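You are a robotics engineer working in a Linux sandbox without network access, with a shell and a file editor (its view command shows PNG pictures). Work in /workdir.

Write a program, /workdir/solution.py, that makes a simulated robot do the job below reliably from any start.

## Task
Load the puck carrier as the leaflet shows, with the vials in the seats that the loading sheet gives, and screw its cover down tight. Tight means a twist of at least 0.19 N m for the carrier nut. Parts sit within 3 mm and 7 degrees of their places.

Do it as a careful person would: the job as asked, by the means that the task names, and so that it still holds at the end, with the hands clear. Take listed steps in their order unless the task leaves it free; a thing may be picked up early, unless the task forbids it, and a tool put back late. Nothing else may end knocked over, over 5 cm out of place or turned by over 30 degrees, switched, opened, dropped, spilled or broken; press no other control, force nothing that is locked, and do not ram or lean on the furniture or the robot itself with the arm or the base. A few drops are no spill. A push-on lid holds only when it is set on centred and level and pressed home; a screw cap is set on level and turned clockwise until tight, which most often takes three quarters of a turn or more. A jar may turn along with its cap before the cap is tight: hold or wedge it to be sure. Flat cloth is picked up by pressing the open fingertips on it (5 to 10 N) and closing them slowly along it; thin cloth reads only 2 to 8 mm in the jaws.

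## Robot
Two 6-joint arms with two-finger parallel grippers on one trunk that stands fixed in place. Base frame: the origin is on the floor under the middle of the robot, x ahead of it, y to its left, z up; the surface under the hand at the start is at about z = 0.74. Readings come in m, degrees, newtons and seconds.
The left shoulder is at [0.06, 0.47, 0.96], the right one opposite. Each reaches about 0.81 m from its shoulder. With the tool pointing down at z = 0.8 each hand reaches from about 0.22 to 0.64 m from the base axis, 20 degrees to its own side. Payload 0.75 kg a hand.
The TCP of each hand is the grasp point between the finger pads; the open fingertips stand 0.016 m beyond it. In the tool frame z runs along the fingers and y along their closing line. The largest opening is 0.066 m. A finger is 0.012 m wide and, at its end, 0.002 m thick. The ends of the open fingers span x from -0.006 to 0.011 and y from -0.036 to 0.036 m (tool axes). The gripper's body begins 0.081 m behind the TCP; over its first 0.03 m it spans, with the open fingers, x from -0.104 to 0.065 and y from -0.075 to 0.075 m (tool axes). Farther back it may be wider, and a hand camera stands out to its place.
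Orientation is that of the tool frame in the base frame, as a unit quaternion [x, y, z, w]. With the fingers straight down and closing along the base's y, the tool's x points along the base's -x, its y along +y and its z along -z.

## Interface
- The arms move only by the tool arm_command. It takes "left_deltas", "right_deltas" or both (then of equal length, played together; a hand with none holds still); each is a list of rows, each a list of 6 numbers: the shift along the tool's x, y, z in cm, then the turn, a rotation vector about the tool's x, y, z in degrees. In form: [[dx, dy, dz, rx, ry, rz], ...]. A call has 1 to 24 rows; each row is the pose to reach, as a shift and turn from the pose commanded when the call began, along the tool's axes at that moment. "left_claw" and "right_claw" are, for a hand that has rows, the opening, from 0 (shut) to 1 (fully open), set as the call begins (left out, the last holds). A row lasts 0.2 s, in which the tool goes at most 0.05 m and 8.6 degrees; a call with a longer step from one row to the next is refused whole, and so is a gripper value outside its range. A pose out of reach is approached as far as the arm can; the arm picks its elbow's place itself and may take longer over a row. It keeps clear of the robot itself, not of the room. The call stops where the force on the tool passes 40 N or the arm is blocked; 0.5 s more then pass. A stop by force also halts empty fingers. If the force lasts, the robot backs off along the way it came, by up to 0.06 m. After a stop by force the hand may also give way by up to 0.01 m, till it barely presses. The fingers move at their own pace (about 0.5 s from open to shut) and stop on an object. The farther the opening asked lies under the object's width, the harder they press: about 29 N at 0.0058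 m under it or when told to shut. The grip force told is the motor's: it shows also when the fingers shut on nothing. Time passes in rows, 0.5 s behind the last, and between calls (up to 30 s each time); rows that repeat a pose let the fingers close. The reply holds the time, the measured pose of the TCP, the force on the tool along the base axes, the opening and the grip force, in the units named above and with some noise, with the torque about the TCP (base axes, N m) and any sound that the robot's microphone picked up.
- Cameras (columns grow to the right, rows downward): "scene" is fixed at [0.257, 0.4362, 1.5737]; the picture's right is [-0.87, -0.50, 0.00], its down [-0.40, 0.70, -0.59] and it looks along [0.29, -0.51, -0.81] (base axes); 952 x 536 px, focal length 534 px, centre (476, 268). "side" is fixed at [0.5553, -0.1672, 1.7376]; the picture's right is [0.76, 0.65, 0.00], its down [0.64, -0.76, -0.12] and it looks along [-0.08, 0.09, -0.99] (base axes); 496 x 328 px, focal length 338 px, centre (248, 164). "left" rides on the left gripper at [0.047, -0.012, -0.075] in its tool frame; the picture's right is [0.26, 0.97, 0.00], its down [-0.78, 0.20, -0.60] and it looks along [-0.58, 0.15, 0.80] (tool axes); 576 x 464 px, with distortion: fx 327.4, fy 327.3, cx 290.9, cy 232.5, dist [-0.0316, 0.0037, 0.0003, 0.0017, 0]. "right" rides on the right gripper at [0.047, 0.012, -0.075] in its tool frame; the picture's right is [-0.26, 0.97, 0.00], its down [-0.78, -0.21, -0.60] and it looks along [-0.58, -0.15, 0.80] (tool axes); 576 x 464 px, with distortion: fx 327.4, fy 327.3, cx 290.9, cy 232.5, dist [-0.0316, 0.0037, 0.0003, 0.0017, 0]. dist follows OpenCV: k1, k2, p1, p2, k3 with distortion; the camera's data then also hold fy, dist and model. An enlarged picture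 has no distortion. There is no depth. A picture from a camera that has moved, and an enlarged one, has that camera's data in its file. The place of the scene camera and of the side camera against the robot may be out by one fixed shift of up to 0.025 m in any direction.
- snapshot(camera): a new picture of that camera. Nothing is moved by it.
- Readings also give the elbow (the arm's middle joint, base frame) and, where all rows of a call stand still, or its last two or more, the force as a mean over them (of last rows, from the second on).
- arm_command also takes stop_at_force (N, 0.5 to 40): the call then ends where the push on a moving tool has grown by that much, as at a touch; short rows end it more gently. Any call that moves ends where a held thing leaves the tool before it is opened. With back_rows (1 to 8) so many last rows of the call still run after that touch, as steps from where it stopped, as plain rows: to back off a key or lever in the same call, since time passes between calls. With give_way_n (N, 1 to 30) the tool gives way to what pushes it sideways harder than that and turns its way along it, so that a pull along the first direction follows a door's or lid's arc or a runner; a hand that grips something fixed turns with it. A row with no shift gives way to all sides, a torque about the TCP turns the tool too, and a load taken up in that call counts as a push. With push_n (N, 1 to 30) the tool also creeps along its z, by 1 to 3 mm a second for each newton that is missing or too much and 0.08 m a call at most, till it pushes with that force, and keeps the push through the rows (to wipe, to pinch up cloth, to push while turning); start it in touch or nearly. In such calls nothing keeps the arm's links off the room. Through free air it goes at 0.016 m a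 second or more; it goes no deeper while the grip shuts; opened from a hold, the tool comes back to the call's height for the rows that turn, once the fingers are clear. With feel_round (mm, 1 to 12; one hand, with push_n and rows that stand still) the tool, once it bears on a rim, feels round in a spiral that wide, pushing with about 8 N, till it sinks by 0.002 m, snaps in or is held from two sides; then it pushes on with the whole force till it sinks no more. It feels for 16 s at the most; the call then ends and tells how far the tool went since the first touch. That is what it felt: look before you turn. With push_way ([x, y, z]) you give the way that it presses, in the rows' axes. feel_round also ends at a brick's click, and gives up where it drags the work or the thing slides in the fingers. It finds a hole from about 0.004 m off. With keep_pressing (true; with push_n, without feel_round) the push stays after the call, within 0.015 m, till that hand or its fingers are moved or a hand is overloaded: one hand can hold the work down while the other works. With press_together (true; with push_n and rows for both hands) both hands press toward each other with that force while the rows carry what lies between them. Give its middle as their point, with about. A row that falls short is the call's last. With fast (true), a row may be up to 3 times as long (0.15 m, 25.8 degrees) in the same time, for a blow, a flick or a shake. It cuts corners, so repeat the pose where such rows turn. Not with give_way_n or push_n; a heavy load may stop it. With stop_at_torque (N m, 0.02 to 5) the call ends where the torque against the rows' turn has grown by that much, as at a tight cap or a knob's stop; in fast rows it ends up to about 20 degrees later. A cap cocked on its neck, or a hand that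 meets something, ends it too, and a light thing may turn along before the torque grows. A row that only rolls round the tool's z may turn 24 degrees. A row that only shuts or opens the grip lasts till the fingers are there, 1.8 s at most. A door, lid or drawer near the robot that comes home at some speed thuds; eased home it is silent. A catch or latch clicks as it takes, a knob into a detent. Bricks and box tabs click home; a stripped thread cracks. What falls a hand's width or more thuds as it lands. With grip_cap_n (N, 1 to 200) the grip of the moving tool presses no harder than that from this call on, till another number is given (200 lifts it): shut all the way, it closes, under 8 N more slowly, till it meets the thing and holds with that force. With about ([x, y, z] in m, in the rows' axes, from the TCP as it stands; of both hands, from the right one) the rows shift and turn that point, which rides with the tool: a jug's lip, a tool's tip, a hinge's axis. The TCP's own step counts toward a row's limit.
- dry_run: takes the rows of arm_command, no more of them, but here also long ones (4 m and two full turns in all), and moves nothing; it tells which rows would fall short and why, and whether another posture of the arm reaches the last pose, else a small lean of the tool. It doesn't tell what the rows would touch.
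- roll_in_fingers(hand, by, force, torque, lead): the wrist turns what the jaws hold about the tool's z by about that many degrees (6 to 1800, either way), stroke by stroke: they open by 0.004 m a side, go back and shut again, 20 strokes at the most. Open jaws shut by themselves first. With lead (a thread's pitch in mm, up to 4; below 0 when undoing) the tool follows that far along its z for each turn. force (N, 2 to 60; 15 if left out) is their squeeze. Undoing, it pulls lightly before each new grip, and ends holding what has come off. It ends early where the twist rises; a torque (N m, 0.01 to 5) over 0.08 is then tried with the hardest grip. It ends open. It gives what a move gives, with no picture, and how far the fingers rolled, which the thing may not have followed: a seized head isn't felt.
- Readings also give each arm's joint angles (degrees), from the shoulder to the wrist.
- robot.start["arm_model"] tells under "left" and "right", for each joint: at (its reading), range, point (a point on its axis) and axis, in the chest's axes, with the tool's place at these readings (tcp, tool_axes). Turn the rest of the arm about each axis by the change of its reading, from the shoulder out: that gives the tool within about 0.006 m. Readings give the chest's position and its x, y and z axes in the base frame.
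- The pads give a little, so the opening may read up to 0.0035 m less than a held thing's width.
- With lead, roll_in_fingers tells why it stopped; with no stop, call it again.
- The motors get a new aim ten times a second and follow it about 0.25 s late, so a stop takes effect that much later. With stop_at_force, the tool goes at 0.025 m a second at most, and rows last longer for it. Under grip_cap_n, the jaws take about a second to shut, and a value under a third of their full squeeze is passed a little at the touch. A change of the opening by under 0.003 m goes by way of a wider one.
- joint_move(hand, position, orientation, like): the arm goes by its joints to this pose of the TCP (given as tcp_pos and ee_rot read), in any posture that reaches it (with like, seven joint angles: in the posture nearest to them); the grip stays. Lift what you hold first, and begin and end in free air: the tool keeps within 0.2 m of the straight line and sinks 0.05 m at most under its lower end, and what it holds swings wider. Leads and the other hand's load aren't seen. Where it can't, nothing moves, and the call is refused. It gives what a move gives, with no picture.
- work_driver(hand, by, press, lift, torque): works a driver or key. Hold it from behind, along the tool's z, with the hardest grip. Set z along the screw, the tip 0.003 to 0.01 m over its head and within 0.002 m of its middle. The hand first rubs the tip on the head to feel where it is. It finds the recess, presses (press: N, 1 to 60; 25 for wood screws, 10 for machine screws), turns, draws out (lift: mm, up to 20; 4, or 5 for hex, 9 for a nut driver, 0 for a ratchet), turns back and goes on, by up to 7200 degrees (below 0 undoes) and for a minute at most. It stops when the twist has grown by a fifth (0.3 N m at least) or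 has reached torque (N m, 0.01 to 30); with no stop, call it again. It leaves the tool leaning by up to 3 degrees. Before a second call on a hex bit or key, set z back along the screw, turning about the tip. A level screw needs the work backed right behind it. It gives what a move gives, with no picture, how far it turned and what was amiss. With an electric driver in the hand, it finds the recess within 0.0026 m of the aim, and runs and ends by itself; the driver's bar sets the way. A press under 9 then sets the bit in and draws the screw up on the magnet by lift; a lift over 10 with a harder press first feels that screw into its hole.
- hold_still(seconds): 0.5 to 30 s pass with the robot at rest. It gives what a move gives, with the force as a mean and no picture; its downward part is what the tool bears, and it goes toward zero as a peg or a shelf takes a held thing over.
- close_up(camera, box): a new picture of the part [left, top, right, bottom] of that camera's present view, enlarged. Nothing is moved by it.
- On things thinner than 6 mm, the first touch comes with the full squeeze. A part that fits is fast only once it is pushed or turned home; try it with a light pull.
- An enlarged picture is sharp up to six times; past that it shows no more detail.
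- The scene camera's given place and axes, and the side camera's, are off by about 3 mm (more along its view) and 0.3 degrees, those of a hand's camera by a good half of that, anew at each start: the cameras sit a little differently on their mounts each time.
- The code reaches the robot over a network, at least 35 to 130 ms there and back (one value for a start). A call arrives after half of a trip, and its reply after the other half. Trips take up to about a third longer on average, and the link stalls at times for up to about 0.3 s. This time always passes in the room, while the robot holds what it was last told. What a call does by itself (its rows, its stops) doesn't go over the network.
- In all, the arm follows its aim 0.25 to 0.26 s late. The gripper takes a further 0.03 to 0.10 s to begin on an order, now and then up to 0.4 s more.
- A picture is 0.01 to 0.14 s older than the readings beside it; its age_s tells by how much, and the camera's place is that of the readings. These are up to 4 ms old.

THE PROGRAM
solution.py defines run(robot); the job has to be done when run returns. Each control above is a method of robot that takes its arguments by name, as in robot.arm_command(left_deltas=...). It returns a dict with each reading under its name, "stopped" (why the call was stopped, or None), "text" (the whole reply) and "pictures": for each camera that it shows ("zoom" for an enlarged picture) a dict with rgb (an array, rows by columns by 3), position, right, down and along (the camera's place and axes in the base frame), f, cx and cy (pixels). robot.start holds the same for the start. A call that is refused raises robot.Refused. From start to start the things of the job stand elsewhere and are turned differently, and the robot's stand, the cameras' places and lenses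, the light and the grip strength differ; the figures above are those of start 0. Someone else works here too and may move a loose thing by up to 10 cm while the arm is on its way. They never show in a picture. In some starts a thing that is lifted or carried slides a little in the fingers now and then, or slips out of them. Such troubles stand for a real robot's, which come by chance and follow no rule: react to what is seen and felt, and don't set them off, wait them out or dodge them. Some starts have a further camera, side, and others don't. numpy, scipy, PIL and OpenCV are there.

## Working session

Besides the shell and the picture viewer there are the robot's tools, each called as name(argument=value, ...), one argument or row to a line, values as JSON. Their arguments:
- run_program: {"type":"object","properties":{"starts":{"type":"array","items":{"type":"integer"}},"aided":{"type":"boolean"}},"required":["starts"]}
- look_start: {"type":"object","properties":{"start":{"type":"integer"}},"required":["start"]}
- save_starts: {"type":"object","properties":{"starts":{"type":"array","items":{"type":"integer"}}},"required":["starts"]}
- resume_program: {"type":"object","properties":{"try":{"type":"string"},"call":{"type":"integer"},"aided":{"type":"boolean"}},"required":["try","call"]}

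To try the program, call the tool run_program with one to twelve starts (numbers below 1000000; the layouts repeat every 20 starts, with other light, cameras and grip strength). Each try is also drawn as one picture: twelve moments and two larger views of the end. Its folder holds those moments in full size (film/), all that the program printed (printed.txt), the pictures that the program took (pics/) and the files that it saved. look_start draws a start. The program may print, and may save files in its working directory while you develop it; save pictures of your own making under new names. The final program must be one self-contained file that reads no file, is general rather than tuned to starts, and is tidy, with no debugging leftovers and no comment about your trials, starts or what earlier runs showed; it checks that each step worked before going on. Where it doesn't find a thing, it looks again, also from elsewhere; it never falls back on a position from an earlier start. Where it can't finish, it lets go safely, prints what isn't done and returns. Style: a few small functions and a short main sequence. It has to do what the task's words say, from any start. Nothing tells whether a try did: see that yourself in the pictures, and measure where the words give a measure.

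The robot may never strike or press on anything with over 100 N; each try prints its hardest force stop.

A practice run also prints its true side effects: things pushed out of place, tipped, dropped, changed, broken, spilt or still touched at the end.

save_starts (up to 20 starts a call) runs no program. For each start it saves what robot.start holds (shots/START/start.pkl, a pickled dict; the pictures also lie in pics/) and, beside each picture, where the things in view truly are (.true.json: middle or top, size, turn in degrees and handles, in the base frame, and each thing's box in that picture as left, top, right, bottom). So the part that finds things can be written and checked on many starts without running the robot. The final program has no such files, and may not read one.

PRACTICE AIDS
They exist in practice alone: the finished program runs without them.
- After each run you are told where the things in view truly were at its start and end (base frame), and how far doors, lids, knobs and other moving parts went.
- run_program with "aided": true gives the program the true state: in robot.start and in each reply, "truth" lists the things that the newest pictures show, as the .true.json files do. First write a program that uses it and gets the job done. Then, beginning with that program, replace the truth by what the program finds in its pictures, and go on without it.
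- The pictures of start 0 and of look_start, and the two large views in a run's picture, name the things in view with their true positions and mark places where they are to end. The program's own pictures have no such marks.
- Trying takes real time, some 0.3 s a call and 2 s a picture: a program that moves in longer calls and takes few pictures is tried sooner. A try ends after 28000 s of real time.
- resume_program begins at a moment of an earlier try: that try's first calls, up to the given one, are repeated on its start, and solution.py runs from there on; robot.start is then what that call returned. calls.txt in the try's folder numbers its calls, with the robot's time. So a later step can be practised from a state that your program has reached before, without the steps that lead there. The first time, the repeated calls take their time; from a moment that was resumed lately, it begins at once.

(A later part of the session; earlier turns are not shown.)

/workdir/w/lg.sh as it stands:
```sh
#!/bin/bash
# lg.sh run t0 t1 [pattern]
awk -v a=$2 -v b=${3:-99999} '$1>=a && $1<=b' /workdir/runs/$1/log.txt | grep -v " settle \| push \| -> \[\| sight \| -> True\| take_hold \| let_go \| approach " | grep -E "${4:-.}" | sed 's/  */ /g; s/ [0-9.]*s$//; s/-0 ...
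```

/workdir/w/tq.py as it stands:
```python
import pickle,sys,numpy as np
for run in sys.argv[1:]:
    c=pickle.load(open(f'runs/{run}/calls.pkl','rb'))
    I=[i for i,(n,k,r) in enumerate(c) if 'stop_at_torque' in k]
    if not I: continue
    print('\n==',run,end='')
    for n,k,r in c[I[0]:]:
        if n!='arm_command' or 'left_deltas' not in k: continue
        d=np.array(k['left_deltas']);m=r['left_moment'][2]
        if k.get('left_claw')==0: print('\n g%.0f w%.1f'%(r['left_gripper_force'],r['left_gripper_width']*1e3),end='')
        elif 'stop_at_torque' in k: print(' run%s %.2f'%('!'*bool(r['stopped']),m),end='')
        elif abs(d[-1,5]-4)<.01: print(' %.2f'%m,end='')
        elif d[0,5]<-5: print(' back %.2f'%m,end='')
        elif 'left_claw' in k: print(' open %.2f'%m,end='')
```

run_program(
  starts=[30,31,32,33,34,35,36,37,38,39],
)

```text
start 30: the program ran to its end; ended at 1195 s after 812 calls; force stops 0; side effects: none; picture: runs/026_start30/film.png
truly, at the start (base frame, m): puck carrier middle [0.539, -0.032, 0.779], turned -65.0 degrees; orange vial puck middle [0.479, 0.158, 0.763], turned 84.0 degrees; teal vial puck middle [0.48, 0.278, 0.763], turned -84.0 degrees; red sample vial middle [0.624, -0.293, 0.763], turned 95.0 degrees; yellow sample vial middle [0.568, -0.222, 0.763], turned 95.0 degrees; blue sample vial middle [0.582, -0.373, 0.763], turned 95.0 degrees; green sample vial middle [0.617, -0.217, 0.763], turned 95.0 degrees; black sample vial middle [0.575, -0.297, 0.763], turned 95.0 degrees; green sample vial middle [0.578, -0.335, 0.763], turned 95.0 degrees; blue sample vial middle [0.631, -0.368, 0.763], turned 95.0 degrees; red sample vial middle [0.571, -0.259, 0.763], turned 95.0 degrees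; yellow sample vial middle [0.628, -0.331, 0.763], turned 95.0 degrees; carrier cover middle [0.608, 0.218, 0.763], turned -90.0 degrees; carrier nut middle [0.535, 0.218, 0.76], turned 90.0 degrees; vial board middle [0.54, -0.3, 0.746], turned -85.0 degrees; purple sample vial middle [0.621, -0.255, 0.763], turned 95.0 degrees
truly, at the end (base frame, m): puck carrier middle [0.351, 0.003, 0.779], turned -53.0 degrees; orange vial puck middle [0.323, 0.038, 0.763], turned 128.0 degrees; teal vial puck middle [0.378, -0.033, 0.763], turned -54.0 degrees; red sample vial middle [0.336, 0.022, 0.778], turned 60.0 degrees; yellow sample vial middle [0.358, -0.04, 0.778], turned 122.0 degrees; blue sample vial middle [0.389, -0.016, 0.778], turned 134.0 degrees; green sample vial middle [0.323, 0.06, 0.778], turned -166.0 degrees; black sample vial middle [0.343, 0.046, 0.778], turned 137.0 degrees; green sample vial middle [0.365, -0.015, 0.778], turned 159.0 degrees; blue sample vial middle [0.303, 0.045, 0.778], turned 151.0 degrees; red sample vial middle [0.377, -0.053, 0.778], turned 116.0 degrees; yellow sample vial middle [0.311, 0.021, 0.778], turned 149.0 degrees; carrier cover middle [0.351, 0.002, 0.803], turned -53.0 degrees; carrier nut middle [0.351, 0.003, 0.815], turned -11.0 degrees; vial board middle [0.539, -0.299, 0.746], turned -84.0 degrees; puck board middle [0.54, 0.218, 0.75], turned -90.0 degrees
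Trouble: the hand does not get to the carrier.
Trouble: the cover is not to be seen at its place.
Trouble: the cover is not to be seen at its place.
The carrier is loaded and its nut is tight.

start 31: the program ran to its end; ended at 1016 s after 730 calls; force stops 0; side effects: none; picture: runs/026_start31/film.png
truly, at the start (base frame, m): puck carrier middle [0.529, -0.053, 0.779], turned -82.0 degrees; orange vial puck middle [0.488, 0.182, 0.763], turned 98.0 degrees; teal vial puck middle [0.46, 0.299, 0.763], turned -70.0 degrees; red sample vial middle [0.621, -0.287, 0.763], turned 90.0 degrees; yellow sample vial middle [0.571, -0.212, 0.763], turned 90.0 degrees; blue sample vial middle [0.571, -0.364, 0.763], turned 90.0 degrees; green sample vial middle [0.621, -0.211, 0.763], turned 90.0 degrees; black sample vial middle [0.571, -0.288, 0.763], turned 90.0 degrees; green sample vial middle [0.571, -0.326, 0.763], turned 90.0 degrees; blue sample vial middle [0.621, -0.363, 0.763], turned 90.0 degrees; red sample vial middle [0.571, -0.25, 0.763], turned 90.0 degrees; yellow sample vial middle [0.621, -0.325, 0.763], turned 90.0 degrees; carrier cover middle [0.598, 0.271, 0.763], turned -76.0 degrees; carrier nut middle [0.527, 0.254, 0.76], turned 104.0 degrees; puck board middle [0.532, 0.255, 0.75], turned -76.0 degrees; vial board middle [0.536, -0.288, 0.746], turned -90.0 degrees
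truly, at the end (base frame, m): puck carrier middle [0.318, 0.001, 0.779], turned -144.0 degrees; orange vial puck middle [0.355, 0.028, 0.763], turned 37.0 degrees; teal vial puck middle [0.282, -0.025, 0.763], turned -142.0 degrees; red sample vial middle [0.338, 0.016, 0.778], turned 101.0 degrees; yellow sample vial middle [0.275, -0.005, 0.778], turned 90.0 degrees; blue sample vial middle [0.299, -0.036, 0.778], turned 139.0 degrees; green sample vial middle [0.375, 0.029, 0.778], turned 140.0 degrees; black sample vial middle [0.362, 0.009, 0.778], turned -175.0 degrees; green sample vial middle [0.299, -0.011, 0.778], turned 150.0 degrees; blue sample vial middle [0.361, 0.048, 0.778], turned 110.0 degrees; red sample vial middle [0.261, -0.025, 0.778], turned 142.0 degrees; yellow sample vial middle [0.337, 0.041, 0.778], turned 137.0 degrees; carrier cover middle [0.318, 0.001, 0.803], turned -144.0 degrees; carrier nut middle [0.318, 0.001, 0.815], turned -1.0 degrees; vial board middle [0.536, -0.287, 0.746], turned -90.0 degrees; puck board middle [0.532, 0.255, 0.75], turned -76.0 degrees
The carrier is loaded and its nut is tight.

start 32: the program ran to its end; ended at 951 s after 757 calls; force stops 0; side effects: none; picture: runs/026_start32/film.png
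truly, at the start (base frame, m): puck carrier middle [0.536, -0.019, 0.779], turned -102.0 degrees; orange vial puck middle [0.475, 0.149, 0.763], turned 90.0 degrees; teal vial puck middle [0.463, 0.269, 0.763], turned -78.0 degrees; red sample vial middle [0.625, -0.293, 0.763], turned 85.0 degrees; yellow sample vial middle [0.582, -0.213, 0.763], turned 85.0 degrees; blue sample vial middle [0.569, -0.365, 0.763], turned 85.0 degrees; green sample vial middle [0.632, -0.218, 0.763], turned 85.0 degrees; black sample vial middle [0.575, -0.289, 0.763], turned 85.0 degrees; green sample vial middle [0.572, -0.327, 0.763], turned 85.0 degrees; blue sample vial middle [0.619, -0.369, 0.763], turned 85.0 degrees; red sample vial middle [0.579, -0.251, 0.763], turned 85.0 degrees; yellow sample vial middle [0.622, -0.331, 0.763], turned 85.0 degrees; carrier cover middle [0.596, 0.222, 0.763], turned -84.0 degrees; carrier nut middle [0.524, 0.215, 0.76], turned 96.0 degrees; puck board middle [0.529, 0.215, 0.75], turned -84.0 degrees; vial board middle [0.54, -0.286, 0.746], turned -95.0 degrees
truly, at the end (base frame, m): puck carrier middle [0.315, 0.008, 0.779], turned -102.0 degrees; orange vial puck middle [0.325, 0.052, 0.763], turned 77.0 degrees; teal vial puck middle [0.306, -0.036, 0.763], turned -104.0 degrees; red sample vial middle [0.32, 0.032, 0.778], turned 151.0 degrees; yellow sample vial middle [0.289, -0.024, 0.778], turned 132.0 degrees; blue sample vial middle [0.327, -0.034, 0.778], turned 133.0 degrees; green sample vial middle [0.341, 0.066, 0.778], turned 143.0 degrees; black sample vial middle [0.343, 0.041, 0.778], turned 95.0 degrees; green sample vial middle [0.312, -0.015, 0.778], turned -170.0 degrees; blue sample vial middle [0.317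, 0.072, 0.778], turned 137.0 degrees; red sample vial middle [0.29, -0.049, 0.778], turned -179.0 degrees; yellow sample vial middle [0.304, 0.051, 0.778], turned 157.0 degrees; carrier cover middle [0.315, 0.008, 0.803], turned -102.0 degrees; carrier nut middle [0.315, 0.008, 0.815], turned -4.0 degrees; vial board middle [0.539, -0.287, 0.746], turned -95.0 degrees; puck board middle [0.529, 0.215, 0.75], turned -84.0 degrees
The carrier is loaded and its nut is tight.

start 33: the program ran to its end; ended at 1052 s after 779 calls; force stops 0; side effects: none; picture: runs/026_start33/film.png
truly, at the start (base frame, m): puck carrier middle [0.543, -0.033, 0.779], turned -93.0 degrees; orange vial puck middle [0.467, 0.154, 0.763], turned 82.0 degrees; teal vial puck middle [0.472, 0.274, 0.763], turned -86.0 degrees; red sample vial middle [0.617, -0.281, 0.763], turned 86.0 degrees; yellow sample vial middle [0.573, -0.202, 0.763], turned 86.0 degrees; blue sample vial middle [0.562, -0.353, 0.763], turned 86.0 degrees; green sample vial middle [0.623, -0.205, 0.763], turned 86.0 degrees; black sample vial middle [0.568, -0.277, 0.763], turned 86.0 degrees; green sample vial middle [0.565, -0.315, 0.763], turned 86.0 degrees; blue sample vial middle [0.612, -0.357, 0.763], turned 86.0 degrees; red sample vial middle [0.57, -0.239, 0.763], turned 86.0 degrees; yellow sample vial middle [0.615, -0.319, 0.763], turned 86.0 degrees; carrier cover middle [0.598, 0.208, 0.763], turned -92.0 degrees; carrier nut middle [0.525, 0.212, 0.76], turned 88.0 degrees; vial board middle [0.533, -0.275, 0.746], turned -94.0 degrees; puck board middle [0.53, 0.211, 0.75], turned -92.0 degrees
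truly, at the end (base frame, m): puck carrier middle [0.308, 0.012, 0.779], turned -63.0 degrees; orange vial puck middle [0.288, 0.053, 0.763], turned 117.0 degrees; teal vial puck middle [0.328, -0.027, 0.763], turned -62.0 degrees; red sample vial middle [0.298, 0.035, 0.778], turned 179.0 degrees; yellow sample vial middle [0.308, -0.031, 0.778], turned 116.0 degrees; blue sample vial middle [0.342, -0.012, 0.778], turned 128.0 degrees; green sample vial middle [0.291, 0.074, 0.778], turned 56.0 degrees; black sample vial middle [0.309, 0.057, 0.778], turned 106.0 degrees; green sample vial middle [0.318, -0.008, 0.778], turned 139.0 degrees; blue sample vial middle [0.269, 0.063, 0.778], turned 145.0 degrees; red sample vial middle [0.325, -0.048, 0.778], turned 87.0 degrees; yellow sample vial middle [0.274, 0.038, 0.778], turned 138.0 degrees; carrier cover middle [0.308, 0.012, 0.803], turned -64.0 degrees; carrier nut middle [0.308, 0.012, 0.815], turned -11.0 degrees; vial board middle [0.532, -0.275, 0.746], turned -94.0 degrees; puck board middle [0.53, 0.211, 0.75], turned -92.0 degrees
The carrier is loaded and its nut is tight.

start 34: the program ran to its end; ended at 937 s after 689 calls; force stops 0; side effects: none; picture: runs/026_start34/film.png
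truly, at the start (base frame, m): puck carrier middle [0.542, -0.032, 0.779], turned -87.0 degrees; orange vial puck middle [0.469, 0.168, 0.763], turned 85.0 degrees; teal vial puck middle [0.467, 0.288, 0.763], turned -83.0 degrees; red sample vial middle [0.614, -0.285, 0.763], turned 86.0 degrees; yellow sample vial middle [0.569, -0.206, 0.763], turned 86.0 degrees; blue sample vial middle [0.559, -0.358, 0.763], turned 86.0 degrees; green sample vial middle [0.619, -0.21, 0.763], turned 86.0 degrees; black sample vial middle [0.564, -0.282, 0.763], turned 86.0 degrees; green sample vial middle [0.562, -0.32, 0.763], turned 86.0 degrees; blue sample vial middle [0.609, -0.361, 0.763], turned 86.0 degrees; red sample vial middle [0.567, -0.244, 0.763], turned 86.0 degrees; yellow sample vial middle [0.612, -0.323, 0.763], turned 86.0 degrees; carrier cover middle [0.596, 0.23, 0.763], turned -89.0 degrees; carrier nut middle [0.523, 0.229, 0.76], turned 91.0 degrees; vial board middle [0.529, -0.28, 0.746], turned -94.0 degrees; purple sample vial middle [0.617, -0.248, 0.763], turned 86.0 degrees
truly, at the end (base frame, m): puck carrier middle [0.311, 0.021, 0.779], turned -74.0 degrees; orange vial puck middle [0.299, 0.065, 0.763], turned 104.0 degrees; teal vial puck middle [0.323, -0.021, 0.763], turned -73.0 degrees; red sample vial middle [0.304, 0.045, 0.778], turned 171.0 degrees; yellow sample vial middle [0.303, -0.021, 0.778], turned 118.0 degrees; blue sample vial middle [0.34, -0.009, 0.778], turned 128.0 degrees; green sample vial middle [0.307, 0.085, 0.778], turned 175.0 degrees; black sample vial middle [0.32, 0.065, 0.778], turned 117.0 degrees; green sample vial middle [0.318, -0.001, 0.778], turned 130.0 degrees; blue sample vial middle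 [0.282, 0.079, 0.778], turned 142.0 degrees; red sample vial middle [0.316, -0.04, 0.778], turned 87.0 degrees; yellow sample vial middle [0.281, 0.055, 0.778], turned 138.0 degrees; carrier cover middle [0.311, 0.021, 0.803], turned -74.0 degrees; carrier nut middle [0.311, 0.021, 0.815], turned -9.0 degrees; vial board middle [0.529, -0.28, 0.746], turned -94.0 degrees; puck board middle [0.528, 0.229, 0.75], turned -89.0 degrees
The carrier is loaded and its nut is tight.

start 35: the program ran to its end; ended at 969 s after 766 calls; force stops 0; side effects: none; picture: runs/026_start35/film.png
truly, at the start (base frame, m): puck carrier middle [0.539, -0.017, 0.779], turned -88.0 degrees; orange vial puck middle [0.474, 0.181, 0.763], turned 78.0 degrees; teal vial puck middle [0.487, 0.3, 0.763], turned -90.0 degrees; red sample vial middle [0.596, -0.293, 0.763], turned 75.0 degrees; yellow sample vial middle [0.567, -0.207, 0.763], turned 75.0 degrees; blue sample vial middle [0.528, -0.354, 0.763], turned 75.0 degrees; green sample vial middle [0.615, -0.22, 0.763], turned 75.0 degrees; black sample vial middle [0.548, -0.28, 0.763], turned 75.0 degrees; green sample vial middle [0.538, -0.317, 0.763], turned 75.0 degrees; blue sample vial middle [0.576, -0.367, 0.763], turned 75.0 degrees; red sample vial middle [0.557, -0.244, 0.763], turned 75.0 degrees; yellow sample vial middle [0.586, -0.33, 0.763], turned 75.0 degrees; carrier cover middle [0.608, 0.227, 0.763], turned -96.0 degrees; carrier nut middle [0.535, 0.235, 0.76], turned 84.0 degrees; puck board middle [0.54, 0.234, 0.75], turned -96.0 degrees; vial board middle [0.514, -0.271, 0.746], turned -105.0 degrees
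truly, at the end (base frame, m): puck carrier middle [0.315, -0.001, 0.779], turned -64.0 degrees; orange vial puck middle [0.294, 0.04, 0.763], turned 115.0 degrees; teal vial puck middle [0.334, -0.041, 0.763], turned -63.0 degrees; red sample vial middle [0.303, 0.021, 0.778], turned 170.0 degrees; yellow sample vial middle [0.314, -0.044, 0.778], turned 106.0 degrees; blue sample vial middle [0.349, -0.026, 0.778], turned 118.0 degrees; green sample vial middle [0.299, 0.061, 0.778], turned 168.0 degrees; black sample vial middle [0.315, 0.043, 0.778], turned 118.0 degrees; green sample vial middle [0.325, -0.022, 0.778], turned 128.0 degrees; blue sample vial middle [0.276, 0.05, 0.778], turned 125.0 degrees; red sample vial middle [0.331, -0.061, 0.778], turned 87.0 degrees; yellow sample vial middle [0.279, 0.026, 0.778], turned 124.0 degrees; carrier cover middle [0.315, -0.002, 0.803], turned -64.0 degrees; carrier nut middle [0.315, -0.001, 0.815], turned -16.0 degrees; vial board middle [0.513, -0.272, 0.746], turned -105.0 degrees; puck board middle [0.54, 0.234, 0.75], turned -96.0 degrees
Trouble: the fingers missed the carrier.
The carrier is loaded and its nut is tight.

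start 36: the program ran to its end; ended at 977 s after 715 calls; force stops 0; side effects: none; picture: runs/026_start36/film.png
truly, at the start (base frame, m): puck carrier middle [0.544, -0.043, 0.779], turned -84.0 degrees; orange vial puck middle [0.463, 0.16, 0.763], turned 77.0 degrees; teal vial puck middle [0.478, 0.279, 0.763], turned -91.0 degrees; red sample vial middle [0.59, -0.289, 0.763], turned 83.0 degrees; yellow sample vial middle [0.549, -0.207, 0.763], turned 83.0 degrees; blue sample vial middle [0.531, -0.358, 0.763], turned 83.0 degrees; green sample vial middle [0.599, -0.213, 0.763], turned 83.0 degrees; black sample vial middle [0.54, -0.283, 0.763], turned 83.0 degrees; green sample vial middle [0.536, -0.32, 0.763], turned 83.0 degrees; blue sample vial middle [0.581, -0.364, 0.763], turned 83.0 degrees; red sample vial middle [0.545, -0.245, 0.763], turned 83.0 degrees; yellow sample vial middle [0.585, -0.326, 0.763], turned 83.0 degrees; carrier cover middle [0.598, 0.203, 0.763], turned -97.0 degrees; carrier nut middle [0.525, 0.212, 0.76], turned 83.0 degrees; vial board middle [0.505, -0.279, 0.746], turned -97.0 degrees; purple sample vial middle [0.594, -0.251, 0.763], turned 83.0 degrees
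truly, at the end (base frame, m): puck carrier middle [0.328, 0.026, 0.779], turned -105.0 degrees; orange vial puck middle [0.34, 0.07, 0.763], turned 75.0 degrees; teal vial puck middle [0.317, -0.017, 0.763], turned -104.0 degrees; red sample vial middle [0.335, 0.05, 0.778], turned 125.0 degrees; yellow sample vial middle [0.3, -0.005, 0.778], turned 127.0 degrees; blue sample vial middle [0.339, -0.015, 0.778], turned 130.0 degrees; green sample vial middle [0.356, 0.083, 0.778], turned 138.0 degrees; black sample vial middle [0.357, 0.058, 0.778], turned 81.0 degrees; green sample vial middle [0.323, 0.004, 0.778], turned 96.0 degrees; blue sample vial middle [0.333, 0.089, 0.778], turned 132.0 degrees; red sample vial middle [0.302, -0.03, 0.778], turned 169.0 degrees; yellow sample vial middle [0.319, 0.069, 0.778], turned 141.0 degrees; carrier cover middle [0.328, 0.027, 0.803], turned -105.0 degrees; carrier nut middle [0.328, 0.026, 0.815], turned -15.0 degrees; vial board middle [0.505, -0.279, 0.746], turned -97.0 degrees; puck board middle [0.53, 0.212, 0.75], turned -97.0 degrees
The carrier is loaded and its nut is tight.

start 37: the program ran to its end; ended at 1009 s after 792 calls; force stops 0; side effects: none; picture: runs/026_start37/film.png
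truly, at the start (base frame, m): puck carrier middle [0.534, -0.039, 0.779], turned -92.0 degrees; orange vial puck middle [0.466, 0.148, 0.763], turned 77.0 degrees; teal vial puck middle [0.481, 0.267, 0.763], turned -91.0 degrees; red sample vial middle [0.613, -0.287, 0.763], turned 97.0 degrees; yellow sample vial middle [0.555, -0.217, 0.763], turned 97.0 degrees; blue sample vial middle [0.573, -0.368, 0.763], turned 97.0 degrees; green sample vial middle [0.604, -0.211, 0.763], turned 97.0 degrees; black sample vial middle [0.564, -0.293, 0.763], turned 97.0 degrees; green sample vial middle [0.568, -0.33, 0.763], turned 97.0 degrees; blue sample vial middle [0.623, -0.362, 0.763], turned 97.0 degrees; red sample vial middle [0.559, -0.255, 0.763], turned 97.0 degrees; yellow sample vial middle [0.618, -0.324, 0.763], turned 97.0 degrees; carrier cover middle [0.6, 0.191, 0.763], turned -97.0 degrees; carrier nut middle [0.528, 0.2, 0.76], turned 83.0 degrees; puck board middle [0.533, 0.2, 0.75], turned -97.0 degrees; vial board middle [0.529, -0.297, 0.746], turned -83.0 degrees
truly, at the end (base frame, m): puck carrier middle [0.321, 0.009, 0.779], turned -128.0 degrees; orange vial puck middle [0.348, 0.045, 0.763], turned 53.0 degrees; teal vial puck middle [0.294, -0.026, 0.763], turned -128.0 degrees; red sample vial middle [0.336, 0.028, 0.778], turned 127.0 degrees; yellow sample vial middle [0.281, -0.008, 0.778], turned 117.0 degrees; blue sample vial middle [0.313, -0.034, 0.778], turned 115.0 degrees; green sample vial middle [0.368, 0.051, 0.778], turned 132.0 degrees; black sample vial middle [0.36, 0.028, 0.778], turned 75.0 degrees; green sample vial middle [0.307, -0.009, 0.778], turned 172.0 degrees; blue sample vial middle [0.349, 0.065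, 0.778], turned 139.0 degrees; red sample vial middle [0.273, -0.032, 0.778], turned 168.0 degrees; yellow sample vial middle [0.329, 0.052, 0.778], turned 142.0 degrees; carrier cover middle [0.32, 0.009, 0.803], turned -128.0 degrees; carrier nut middle [0.321, 0.009, 0.815], turned -18.0 degrees; vial board middle [0.528, -0.297, 0.746], turned -83.0 degrees; puck board middle [0.533, 0.2, 0.75], turned -97.0 degrees
The carrier is loaded and its nut is tight.

start 38: the program ran to its end; ended at 996 s after 736 calls; force stops 0; side effects: none; picture: runs/026_start38/film.png
truly, at the start (base frame, m): puck carrier middle [0.528, -0.015, 0.779], turned -89.0 degrees; orange vial puck middle [0.486, 0.164, 0.763], turned 90.0 degrees; teal vial puck middle [0.472, 0.284, 0.763], turned -78.0 degrees; red sample vial middle [0.609, -0.279, 0.763], turned 81.0 degrees; yellow sample vial middle [0.572, -0.196, 0.763], turned 81.0 degrees; blue sample vial middle [0.548, -0.346, 0.763], turned 81.0 degrees; green sample vial middle [0.622, -0.204, 0.763], turned 81.0 degrees; black sample vial middle [0.56, -0.271, 0.763], turned 81.0 degrees; green sample vial middle [0.554, -0.308, 0.763], turned 81.0 degrees; blue sample vial middle [0.597, -0.354, 0.763], turned 81.0 degrees; red sample vial middle [0.566, -0.233, 0.763], turned 81.0 degrees; yellow sample vial middle [0.603, -0.316, 0.763], turned 81.0 degrees; carrier cover middle [0.606, 0.238, 0.763], turned -84.0 degrees; carrier nut middle [0.534, 0.23, 0.76], turned 96.0 degrees; vial board middle [0.525, -0.265, 0.746], turned -99.0 degrees; purple sample vial middle [0.616, -0.241, 0.763], turned 81.0 degrees
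truly, at the end (base frame, m): puck carrier middle [0.316, 0.024, 0.779], turned -134.0 degrees; orange vial puck middle [0.346, 0.056, 0.763], turned 44.0 degrees; teal vial puck middle [0.284, -0.007, 0.763], turned -132.0 degrees; red sample vial middle [0.332, 0.042, 0.778], turned 102.0 degrees; yellow sample vial middle [0.274, 0.011, 0.778], turned 87.0 degrees; blue sample vial middle [0.303, -0.016, 0.778], turned 120.0 degrees; green sample vial middle [0.367, 0.059, 0.778], turned 104.0 degrees; black sample vial middle [0.355, 0.037, 0.778], turned 177.0 degrees; green sample vial middle [0.298, 0.009, 0.778], turned 146.0 degrees; blue sample vial middle [0.35, 0.077, 0.778], turned 107.0 degrees; red sample vial middle [0.264, -0.012, 0.778], turned 143.0 degrees; yellow sample vial middle [0.328, 0.066, 0.778], turned 127.0 degrees; carrier cover middle [0.316, 0.024, 0.803], turned -134.0 degrees; carrier nut middle [0.316, 0.024, 0.815], turned -7.0 degrees; vial board middle [0.525, -0.265, 0.746], turned -99.0 degrees; puck board middle [0.539, 0.231, 0.75], turned -84.0 degrees
The carrier is loaded and its nut is tight.

start 39: the program ran to its end; ended at 884 s after 685 calls; force stops 0; side effects: none; picture: runs/026_start39/film.png
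truly, at the start (base frame, m): puck carrier middle [0.528, -0.015, 0.779], turned -88.0 degrees; orange vial puck middle [0.486, 0.158, 0.763], turned 93.0 degrees; teal vial puck middle [0.468, 0.277, 0.763], turned -75.0 degrees; red sample vial middle [0.595, -0.281, 0.763], turned 79.0 degrees; yellow sample vial middle [0.56, -0.197, 0.763], turned 79.0 degrees; blue sample vial middle [0.531, -0.346, 0.763], turned 79.0 degrees; green sample vial middle [0.609, -0.207, 0.763], turned 79.0 degrees; black sample vial middle [0.546, -0.272, 0.763], turned 79.0 degrees; green sample vial middle [0.539, -0.309, 0.763], turned 79.0 degrees; blue sample vial middle [0.581, -0.356, 0.763], turned 79.0 degrees; red sample vial middle [0.553, -0.234, 0.763], turned 79.0 degrees; yellow sample vial middle [0.588, -0.319, 0.763], turned 79.0 degrees; carrier cover middle [0.603, 0.237, 0.763], turned -81.0 degrees; carrier nut middle [0.531, 0.226, 0.76], turned 99.0 degrees; vial board middle [0.512, -0.265, 0.746], turned -101.0 degrees; purple sample vial middle [0.602, -0.244, 0.763], turned 79.0 degrees
truly, at the end (base frame, m): puck carrier middle [0.316, 0.026, 0.779], turned -75.0 degrees; orange vial puck middle [0.305, 0.07, 0.763], turned 103.0 degrees; teal vial puck middle [0.328, -0.017, 0.763], turned -75.0 degrees; red sample vial middle [0.31, 0.05, 0.778], turned 163.0 degrees; yellow sample vial middle [0.307, -0.017, 0.778], turned 114.0 degrees; blue sample vial middle [0.345, -0.005, 0.778], turned 120.0 degrees; green sample vial middle [0.313, 0.09, 0.778], turned 169.0 degrees; black sample vial middle [0.326, 0.069, 0.778], turned 111.0 degrees; green sample vial middle [0.323, 0.003, 0.778], turned 120.0 degrees; blue sample vial middle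 [0.289, 0.084, 0.778], turned 132.0 degrees; red sample vial middle [0.321, -0.036, 0.778], turned 71.0 degrees; yellow sample vial middle [0.287, 0.059, 0.778], turned 128.0 degrees; carrier cover middle [0.316, 0.025, 0.803], turned -75.0 degrees; carrier nut middle [0.316, 0.026, 0.815], turned -2.0 degrees; vial board middle [0.511, -0.265, 0.746], turned -101.0 degrees; puck board middle [0.533, 0.229, 0.75], turned -81.0 degrees
The carrier is loaded and its nut is tight.
```

```bash
cd /workdir && cp -r w/src w/src_026 && python3 w/tq.py $(cd runs; ls -d 026_*) | grep '==\|!' | cut -c1-220; grep -n '!!' runs/026_*/log.txt
```

```text
== 026_start30 run 0.04 open 0.07 back -0.05 open -0.02 open 0.00 open -0.01 open 0.00 back 0.00
 g29 w23.4 run! -0.14 0.16 0.24 0.32 0.31 open 0.05 open 0.02 open 0.04 open 0.06
== 026_start31 run 0.03 open -0.03 back -0.02 open -0.01 open -0.03 open 0.00 open 0.02 back -0.01
 g33 w23.7 run! -0.13 0.28 0.32 open 0.03 open 0.01 open -0.05 open -0.04
== 026_start32 run 0.08 open 0.04 back -0.05 open -0.02 open -0.04 open -0.01 open 0.00 back -0.04
 g32 w23.7 run! -0.18 0.25 0.28 0.33 open 0.04 open 0.05 open 0.04 open 0.05
== 026_start33 run 0.07 open 0.03 back -0.04 open 0.00 open 0.00 open -0.02 open 0.02 back -0.01
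 g33 w23.4 run! -0.17 0.23 0.21 0.30 0.34 open 0.05 open 0.00 open 0.07 open 0.02
== 026_start34 run 0.06 open 0.03 back -0.05 open -0.06 open 0.03 open -0.03 open -0.05 back -0.02
 g27 w23.8 run! -0.09 0.15 0.21 0.18 0.20 0.30 0.28 open 0.05 open 0.02 open 0.01 open 0.02
== 026_start35 run 0.05 open 0.02 back -0.02 open 0.01 open -0.02 open 0.00 open -0.03 back -0.04
 g32 w23.4 run! -0.17 0.19 0.27 0.32 open 0.07 open -0.02 open -0.01 open 0.01
== 026_start36 run 0.10 open 0.02 back -0.03 open -0.05 open -0.02 open -0.06 open -0.02 back -0.02
 g33 w23.3 run! -0.23 0.28 0.29 open 0.02 open 0.01 open 0.00 open 0.03
== 026_start37 run 0.05 open 0.03 back -0.04 open 0.00 open -0.03 open -0.03 open 0.03 back 0.01
 g33 w23.7 run! -0.19 0.25 0.26 0.30 0.24 0.17 0.15 0.28 open 0.06 back -0.04
 g33 w23.8 run! -0.23 0.31 0.25 0.24 0.22 0.20 0.33 0.32 open 0.00 open -0.02 open -0.01 open -0.03
== 026_start38 run 0.07 open 0.03 back -0.05 open -0.01 open 0.01 open -0.03 open -0.03 back -0.03
 g26 w23.9 run! -0.18 0.21 0.29 0.27 0.23 0.21 0.24 0.24 open 0.04 back -0.06
 g26 w23.8 run! -0.21 0.21 0.14 0.17 0.27 0.40 open 0.02 open 0.01 open 0.04 open 0.03
== 026_start39 run 0.05 open -0.01 back 0.00 open -0.03 open 0.01 open -0.06 open 0.04 back -0.01
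 g33 w23.3 run! -0.11 0.18 0.24 0.23 0.32 0.36 open 0.05 open 0.03 open 0.04 open 0.02
runs/026_start30/log.txt:98: 118.0      !! Trouble('the hand does not get to the carrier')
runs/026_start30/log.txt:1556: 803.5        !! Trouble('the cover is not to be seen at its place')
runs/026_start30/log.txt:1659: 854.1        !! Trouble('the cover is not to be seen at its place')
runs/026_start35/log.txt:74:  63.0     !! Trouble('the fingers missed the carrier')
```

View /workdir/runs/026_start30/film.png

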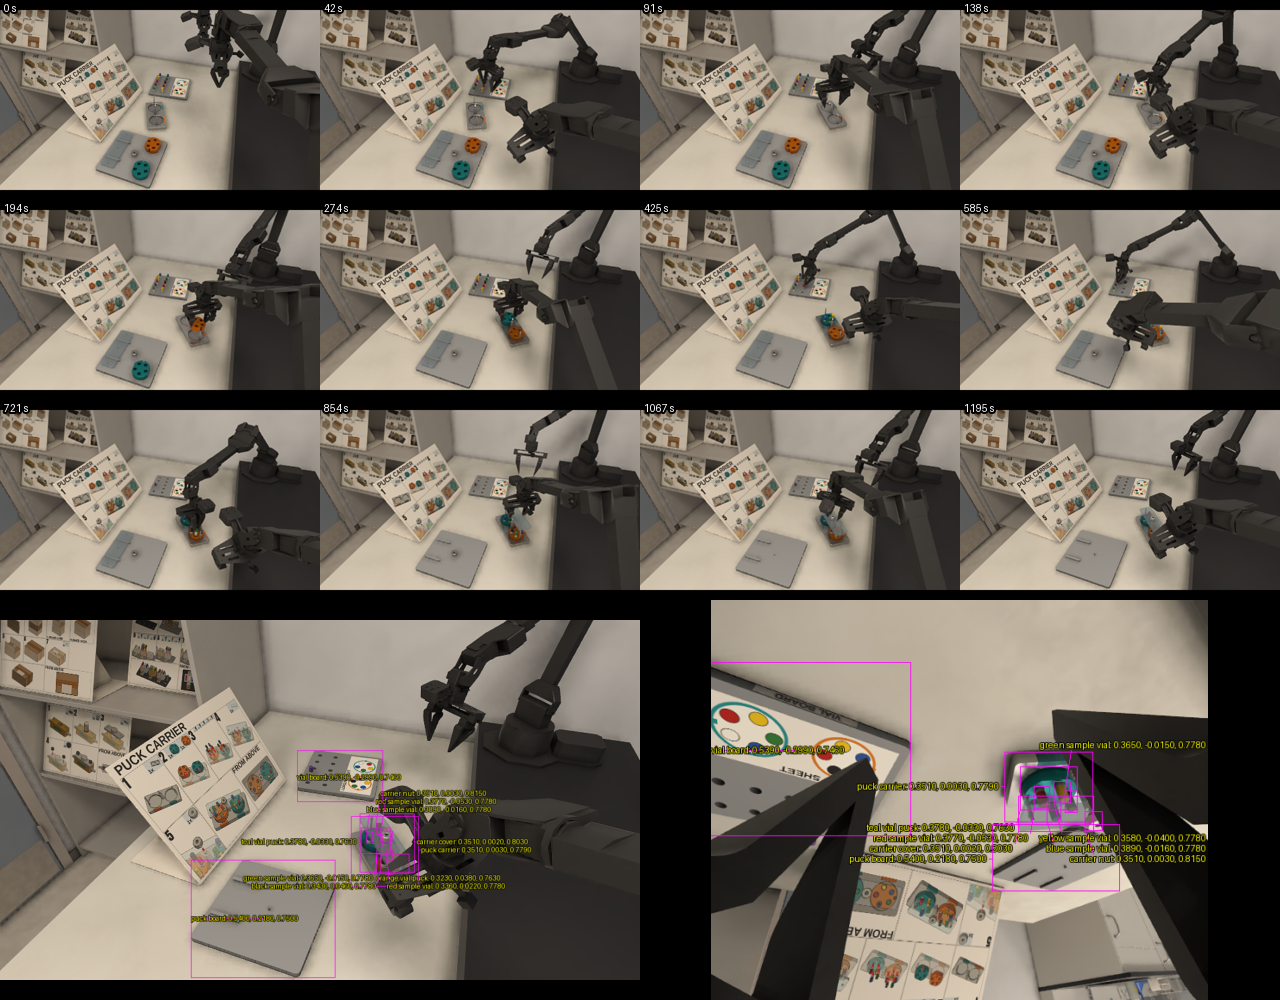

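```bash
cd /workdir && W=170 w/lg.sh 026_start35 40 66; echo; W=170 w/lg.sh 026_start30 60 120 'locate\|find\|approach\|!!\|move'
```

```text
 40.6 locate c20 P14 vial board (20, 6) r=0.59 [519 -275.7 742 -108.6 0.2] d [-0.5 0 0.5 0 0.2 0]
 40.6 -> ((teal,[-6.5 20],blue),(teal,[-21 0],green),(teal,[-6.5 -20],yellow),(teal,[17 -12.3],red),(orange,[17 12.3],blue),(orange,[-6.5 20],yellow),(orange,[-21 0],red)
 40.6 draw_near right carrier -15.94 22
 40.6 pull_carrier right carrier [375 -15.9]
 40.6 find right carrier
 40.6 move right [448.7 -280 959.3 -177.2 179.3] [484.7 -68.9 903.3 -136.6 169] [484.7 -68.9 903.3 -136.6 169]
 43.8 locate c21 P15 carrier (40, 12) r=0.61 [544.1 -19.5 744.9 -92.5 1] d [4.1 2.7 4.9 1 0.2 -3.7]
 43.8 move right [480.7 -74.3 912.6 -137.3 169.2] [540.7 -21.1 885 -111.9 154] [540.7 -21.1 851.2 -111.9 154]
 46.7 locate c22 P16 carrier (20, 6) r=0.69 [537.1 -17.3 746.2 -92.6 1.2] d [-2.7 -4.1 2.6 -1.2 0.1 -0.1]
 46.7 move right [539.1 -18.5 853.8 -111.7 154]
 48.2 locate c23 P17 carrier (20, 6) r=0.66 [540.8 -18.3 746.1 -92.5 0.4] d [0.7 1.3 0 0 -0.4 0.2]
 48.2 move right [540.4 -18.7 853.8 -111.8 154]
 49.8 locate c24 P18 carrier (20, 6) r=0.70 [539.7 -17.6 746.6 -92.5 0.2] d [-0.2 -1 0.4 -0.1 0.1 0]
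 51.6 claw call#33 30 -> 30.1 0
 51.6 move right [539.5 -18.8 849.2 -111.7 154]
 53.4 steer [1.8 -0.9 -7.2] left [-2.4 2.6 -0.6] F [-4.7 -3.2 1.2] w 30.1 pl 30 72 41
 54.2 steer [-2.4 2.6 -0.6] left [0.7 -0.7 -0.5] F [-0.6 -1.5 -0.3] w 30.1 pl 28 72 43
 56.6 steer [0.7 -0.7 -51.5] left [0 -0.1 1.8] F [-1.5 0.1 0.6] w 30.1 pl 27 72 43
 57.3 steer [0 -0.1 -5.2] left [0.6 1.4 2.5] F [-4.1 -2.5 -0.1] w 30.1 pl 27 72 43
 58.1 steer [0.6 1.4 2.5] left [-2.5 -2.2 -4.5] F [-4.3 -3.5 0.7] w 30.1 pl 28 72 43
 58.8 steer [-2.5 -2.2 -4.5] left [1.4 -0.4 2] F [4.9 3.9 -2.5] w 30.1 pl 29 72 46
 59.6 steer [1.4 -0.4 2] left [-3.3 -3.6 -15.3] F [-3.9 -2.3 0.5] w 30.1 pl 29 72 46
 60.8 steer [-3.3 -3.6 -15.3] left [-0.2 0.6 3.7] F [1.9 2.2 4.5] w 29.7 pl 29 72 46
 61.5 steer [-0.2 0.6 3.7] left [0 0.6 3.6] F [6 3.1 1.9] w 30.1 pl 29 72 46
 62.3 steer [0 0.6 3.6] left [-1.1 -0.2 -3.4] F [-4.9 -3.2 0.7] w 30 pl 29 72 40
 63 steer [-1.1 -0.2 -3.4] left [1 1.6 3.8] F [3.4 2.2 2.4] w 29.7 pl 29 72 34
 63 !! Trouble('the fingers missed the carrier')
 63 draw_back right
 64 claw call#46 36.7 -> 36.6 0.1
```

```bash
cd /workdir && W=170 w/lg.sh 026_start30 735 900 'locate\|fit \|find\|approach\|!!\|stand_by\|get_through\|line_up\|ease_in\|-> \[' | head -120
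```

```text
(no output)
```

```bash
cd /workdir && cat w/lg.sh; W=170 w/lg.sh 026_start30 60 120 'locate|find|approach|!!|move'; W=170 w/lg.sh 026_start35 63 85 'steer|claw'
```

```text
#!/bin/bash
# lg.sh run t0 t1 [pattern]
awk -v a=$2 -v b=${3:-99999} '$1>=a && $1<=b' /workdir/runs/$1/log.txt | grep -v " settle \| push \| -> \[\| sight \| -> True\| take_hold \| let_go \| approach " | grep -E "${4:-.}" | sed 's/  */ /g; s/ [0-9.]*s$//; s/-0\.0/0/g; s/\.0\b//g' | cut -c1-${W:-150}
 69.7 locate c21 P15 carrier (25, 60) r=0.63 [412.3 -50.5 756.5 -65.8 2] d [-1.7 -2.8 16.5 -1.6 -1.3 4.2]
 69.7 move right [416.5 -50.8 885 -93.3 150] [279.2 -259.3 935 -136.1 165] [279.2 -259.3 935 -136.1 165]
 76.7 find left carrier
 76.7 move left [277.9 257 935.6 136.3 164.6] [379.1 3.9 927.1 124.4 175] [379.1 3.9 927.1 124.4 175]
 79.9 locate c22 P16 carrier (40, 12) r=0.51 [413.8 -36 737 -61.2 4.6] d [-10.4 4.3 -19.5 4.3 1.7 4.6]
 79.9 move left [381.1 9.7 925.6 125.4 173] [403.3 -47.1 885 78.6 162] [403.6 -47.5 846.5 78.6 162]
 84.9 locate c23 P17 carrier (20, 6) r=0.47 [399.4 -55.6 735.5 -61.8 0.8] d [5.3 -7.8 -3.1 0.4 -0.7 -0.5]
 84.9 move left [397.8 -55 843.4 77.8 162]
 87.4 locate c24 P18 carrier (20, 6) r=0.08 [377.3 -77.2 744.2 -62.3 1.5] d [10.1 -28.8 8.7 -1 -1.2 -0.6]
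 87.4 find left carrier
 87.4 move left [394.6 -49.2 885 77.9 162.5] [364.3 -2.5 906.1 122.8 175] [364.3 -2.5 906.1 122.8 175]
 91.4 locate c25 P19 carrier (40, 12) r=0.49 [372 -93.8 738.3 -58.1 0.8] d [22.2 -41.3 2.9 -0.1 0.8 3.7]
 91.4 move left [368.1 0 893.9 123 175.5] [371.2 -94.9 885 164 146] [371.2 -94.9 846.6 164 146]
 96.5 locate c26 P20 carrier (20, 6) r=0.51 [375.2 -96.8 744.3 -59.4 1.9] d [2.1 0.8 4.8 0.8 1.7 -1.3]
 96.5 move left [372.8 -100.1 851.3 163.9 142]
 98.8 locate c27 P21 carrier (20, 6) r=0.50 [376.4 -101.3 744.9 -59.6 0.2] d [0.7 0.6 0.5 0 0.2 -0.2]
 98.8 move left [373.7 -100.8 851.8 164 142]
 100.8 locate c28 P22 carrier (20, 6) r=0.53 [376.2 -101.2 747.1 -59.5 0.1] d [-0.5 -0.2 2.2 -0.1 -0.1 0.2]
 100.8 find left carrier
 100.8 move left [373.5 -99.9 885 163.6 141.9] [342.3 -39.8 914.3 119 172] [342.3 -39.8 914.3 119 172]
 105.2 locate c29 P23 carrier (40, 12) r=0.52 [380.2 -102.1 741.4 -57.1 1.3] d [2.9 2.9 -5.7 -0.2 -1.3 2.4]
 105.2 move left [336.1 -41.5 922.1 118.7 170.5] [375.6 -97.4 885 164.3 142] [375.6 -97.4 846.5 164.3 142]
 110.6 locate c30 P24 carrier (20, 6) r=0.52 [376.8 -97.9 744.5 -58.7 1.1] d [-1.2 -1.3 4.8 0.5 0.9 -1.6]
 110.6 move left [377.4 -98.4 852 74.1 150]
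 115.7 locate c31 P25 carrier (20, 6) r=0.47 [377.2 -98.7 733.6 -57 1.7] d [-1 0.9 -11 0.3 -1.7 1.7]
 115.7 move left [375.4 -94.5 841.1 74.1 150]
 118 locate c32 P26 carrier (20, 6) r=0.47 [374.9 -94 732.7 -56.5 0] d [-1.8 1.2 -1 0 0 0.6]
 118 !! Trouble('the hand does not get to the carrier')
 63 steer [-1.1 -0.2 -3.4] left [1 1.6 3.8] F [3.4 2.2 2.4] w 29.7 pl 29 72 34
 64 claw call#46 36.7 -> 36.6 0.1
 67 steer [0 0 70] left [0.8 2.4 10] F [4.7 3.1 -0.3] w 36.6 pl 27 72 34
 68.1 claw call#48 66 -> 65.7 0
 68.9 claw call#49 66 -> 66.1 0
 69.6 steer [0 0 0] left [0 0 0] F [-0.2 -0.4 0.5] w 66.1 pl 30 72 41
 70.4 claw call#51 66 -> 66.1 0.1
 80.4 claw call#60 30 -> 29.7 0
 83.5 steer [0.7 1.9 -50.1] left [1.9 -0.1 0.4] F [-3.5 -1.6 1.3] w 29.7 pl 25 72 34
 84.5 steer [1.9 -0.1 -6.6] left [-1.7 -2.4 -4.4] F [-4.1 -3.5 0.6] w 29.7 pl 25 72 34
```

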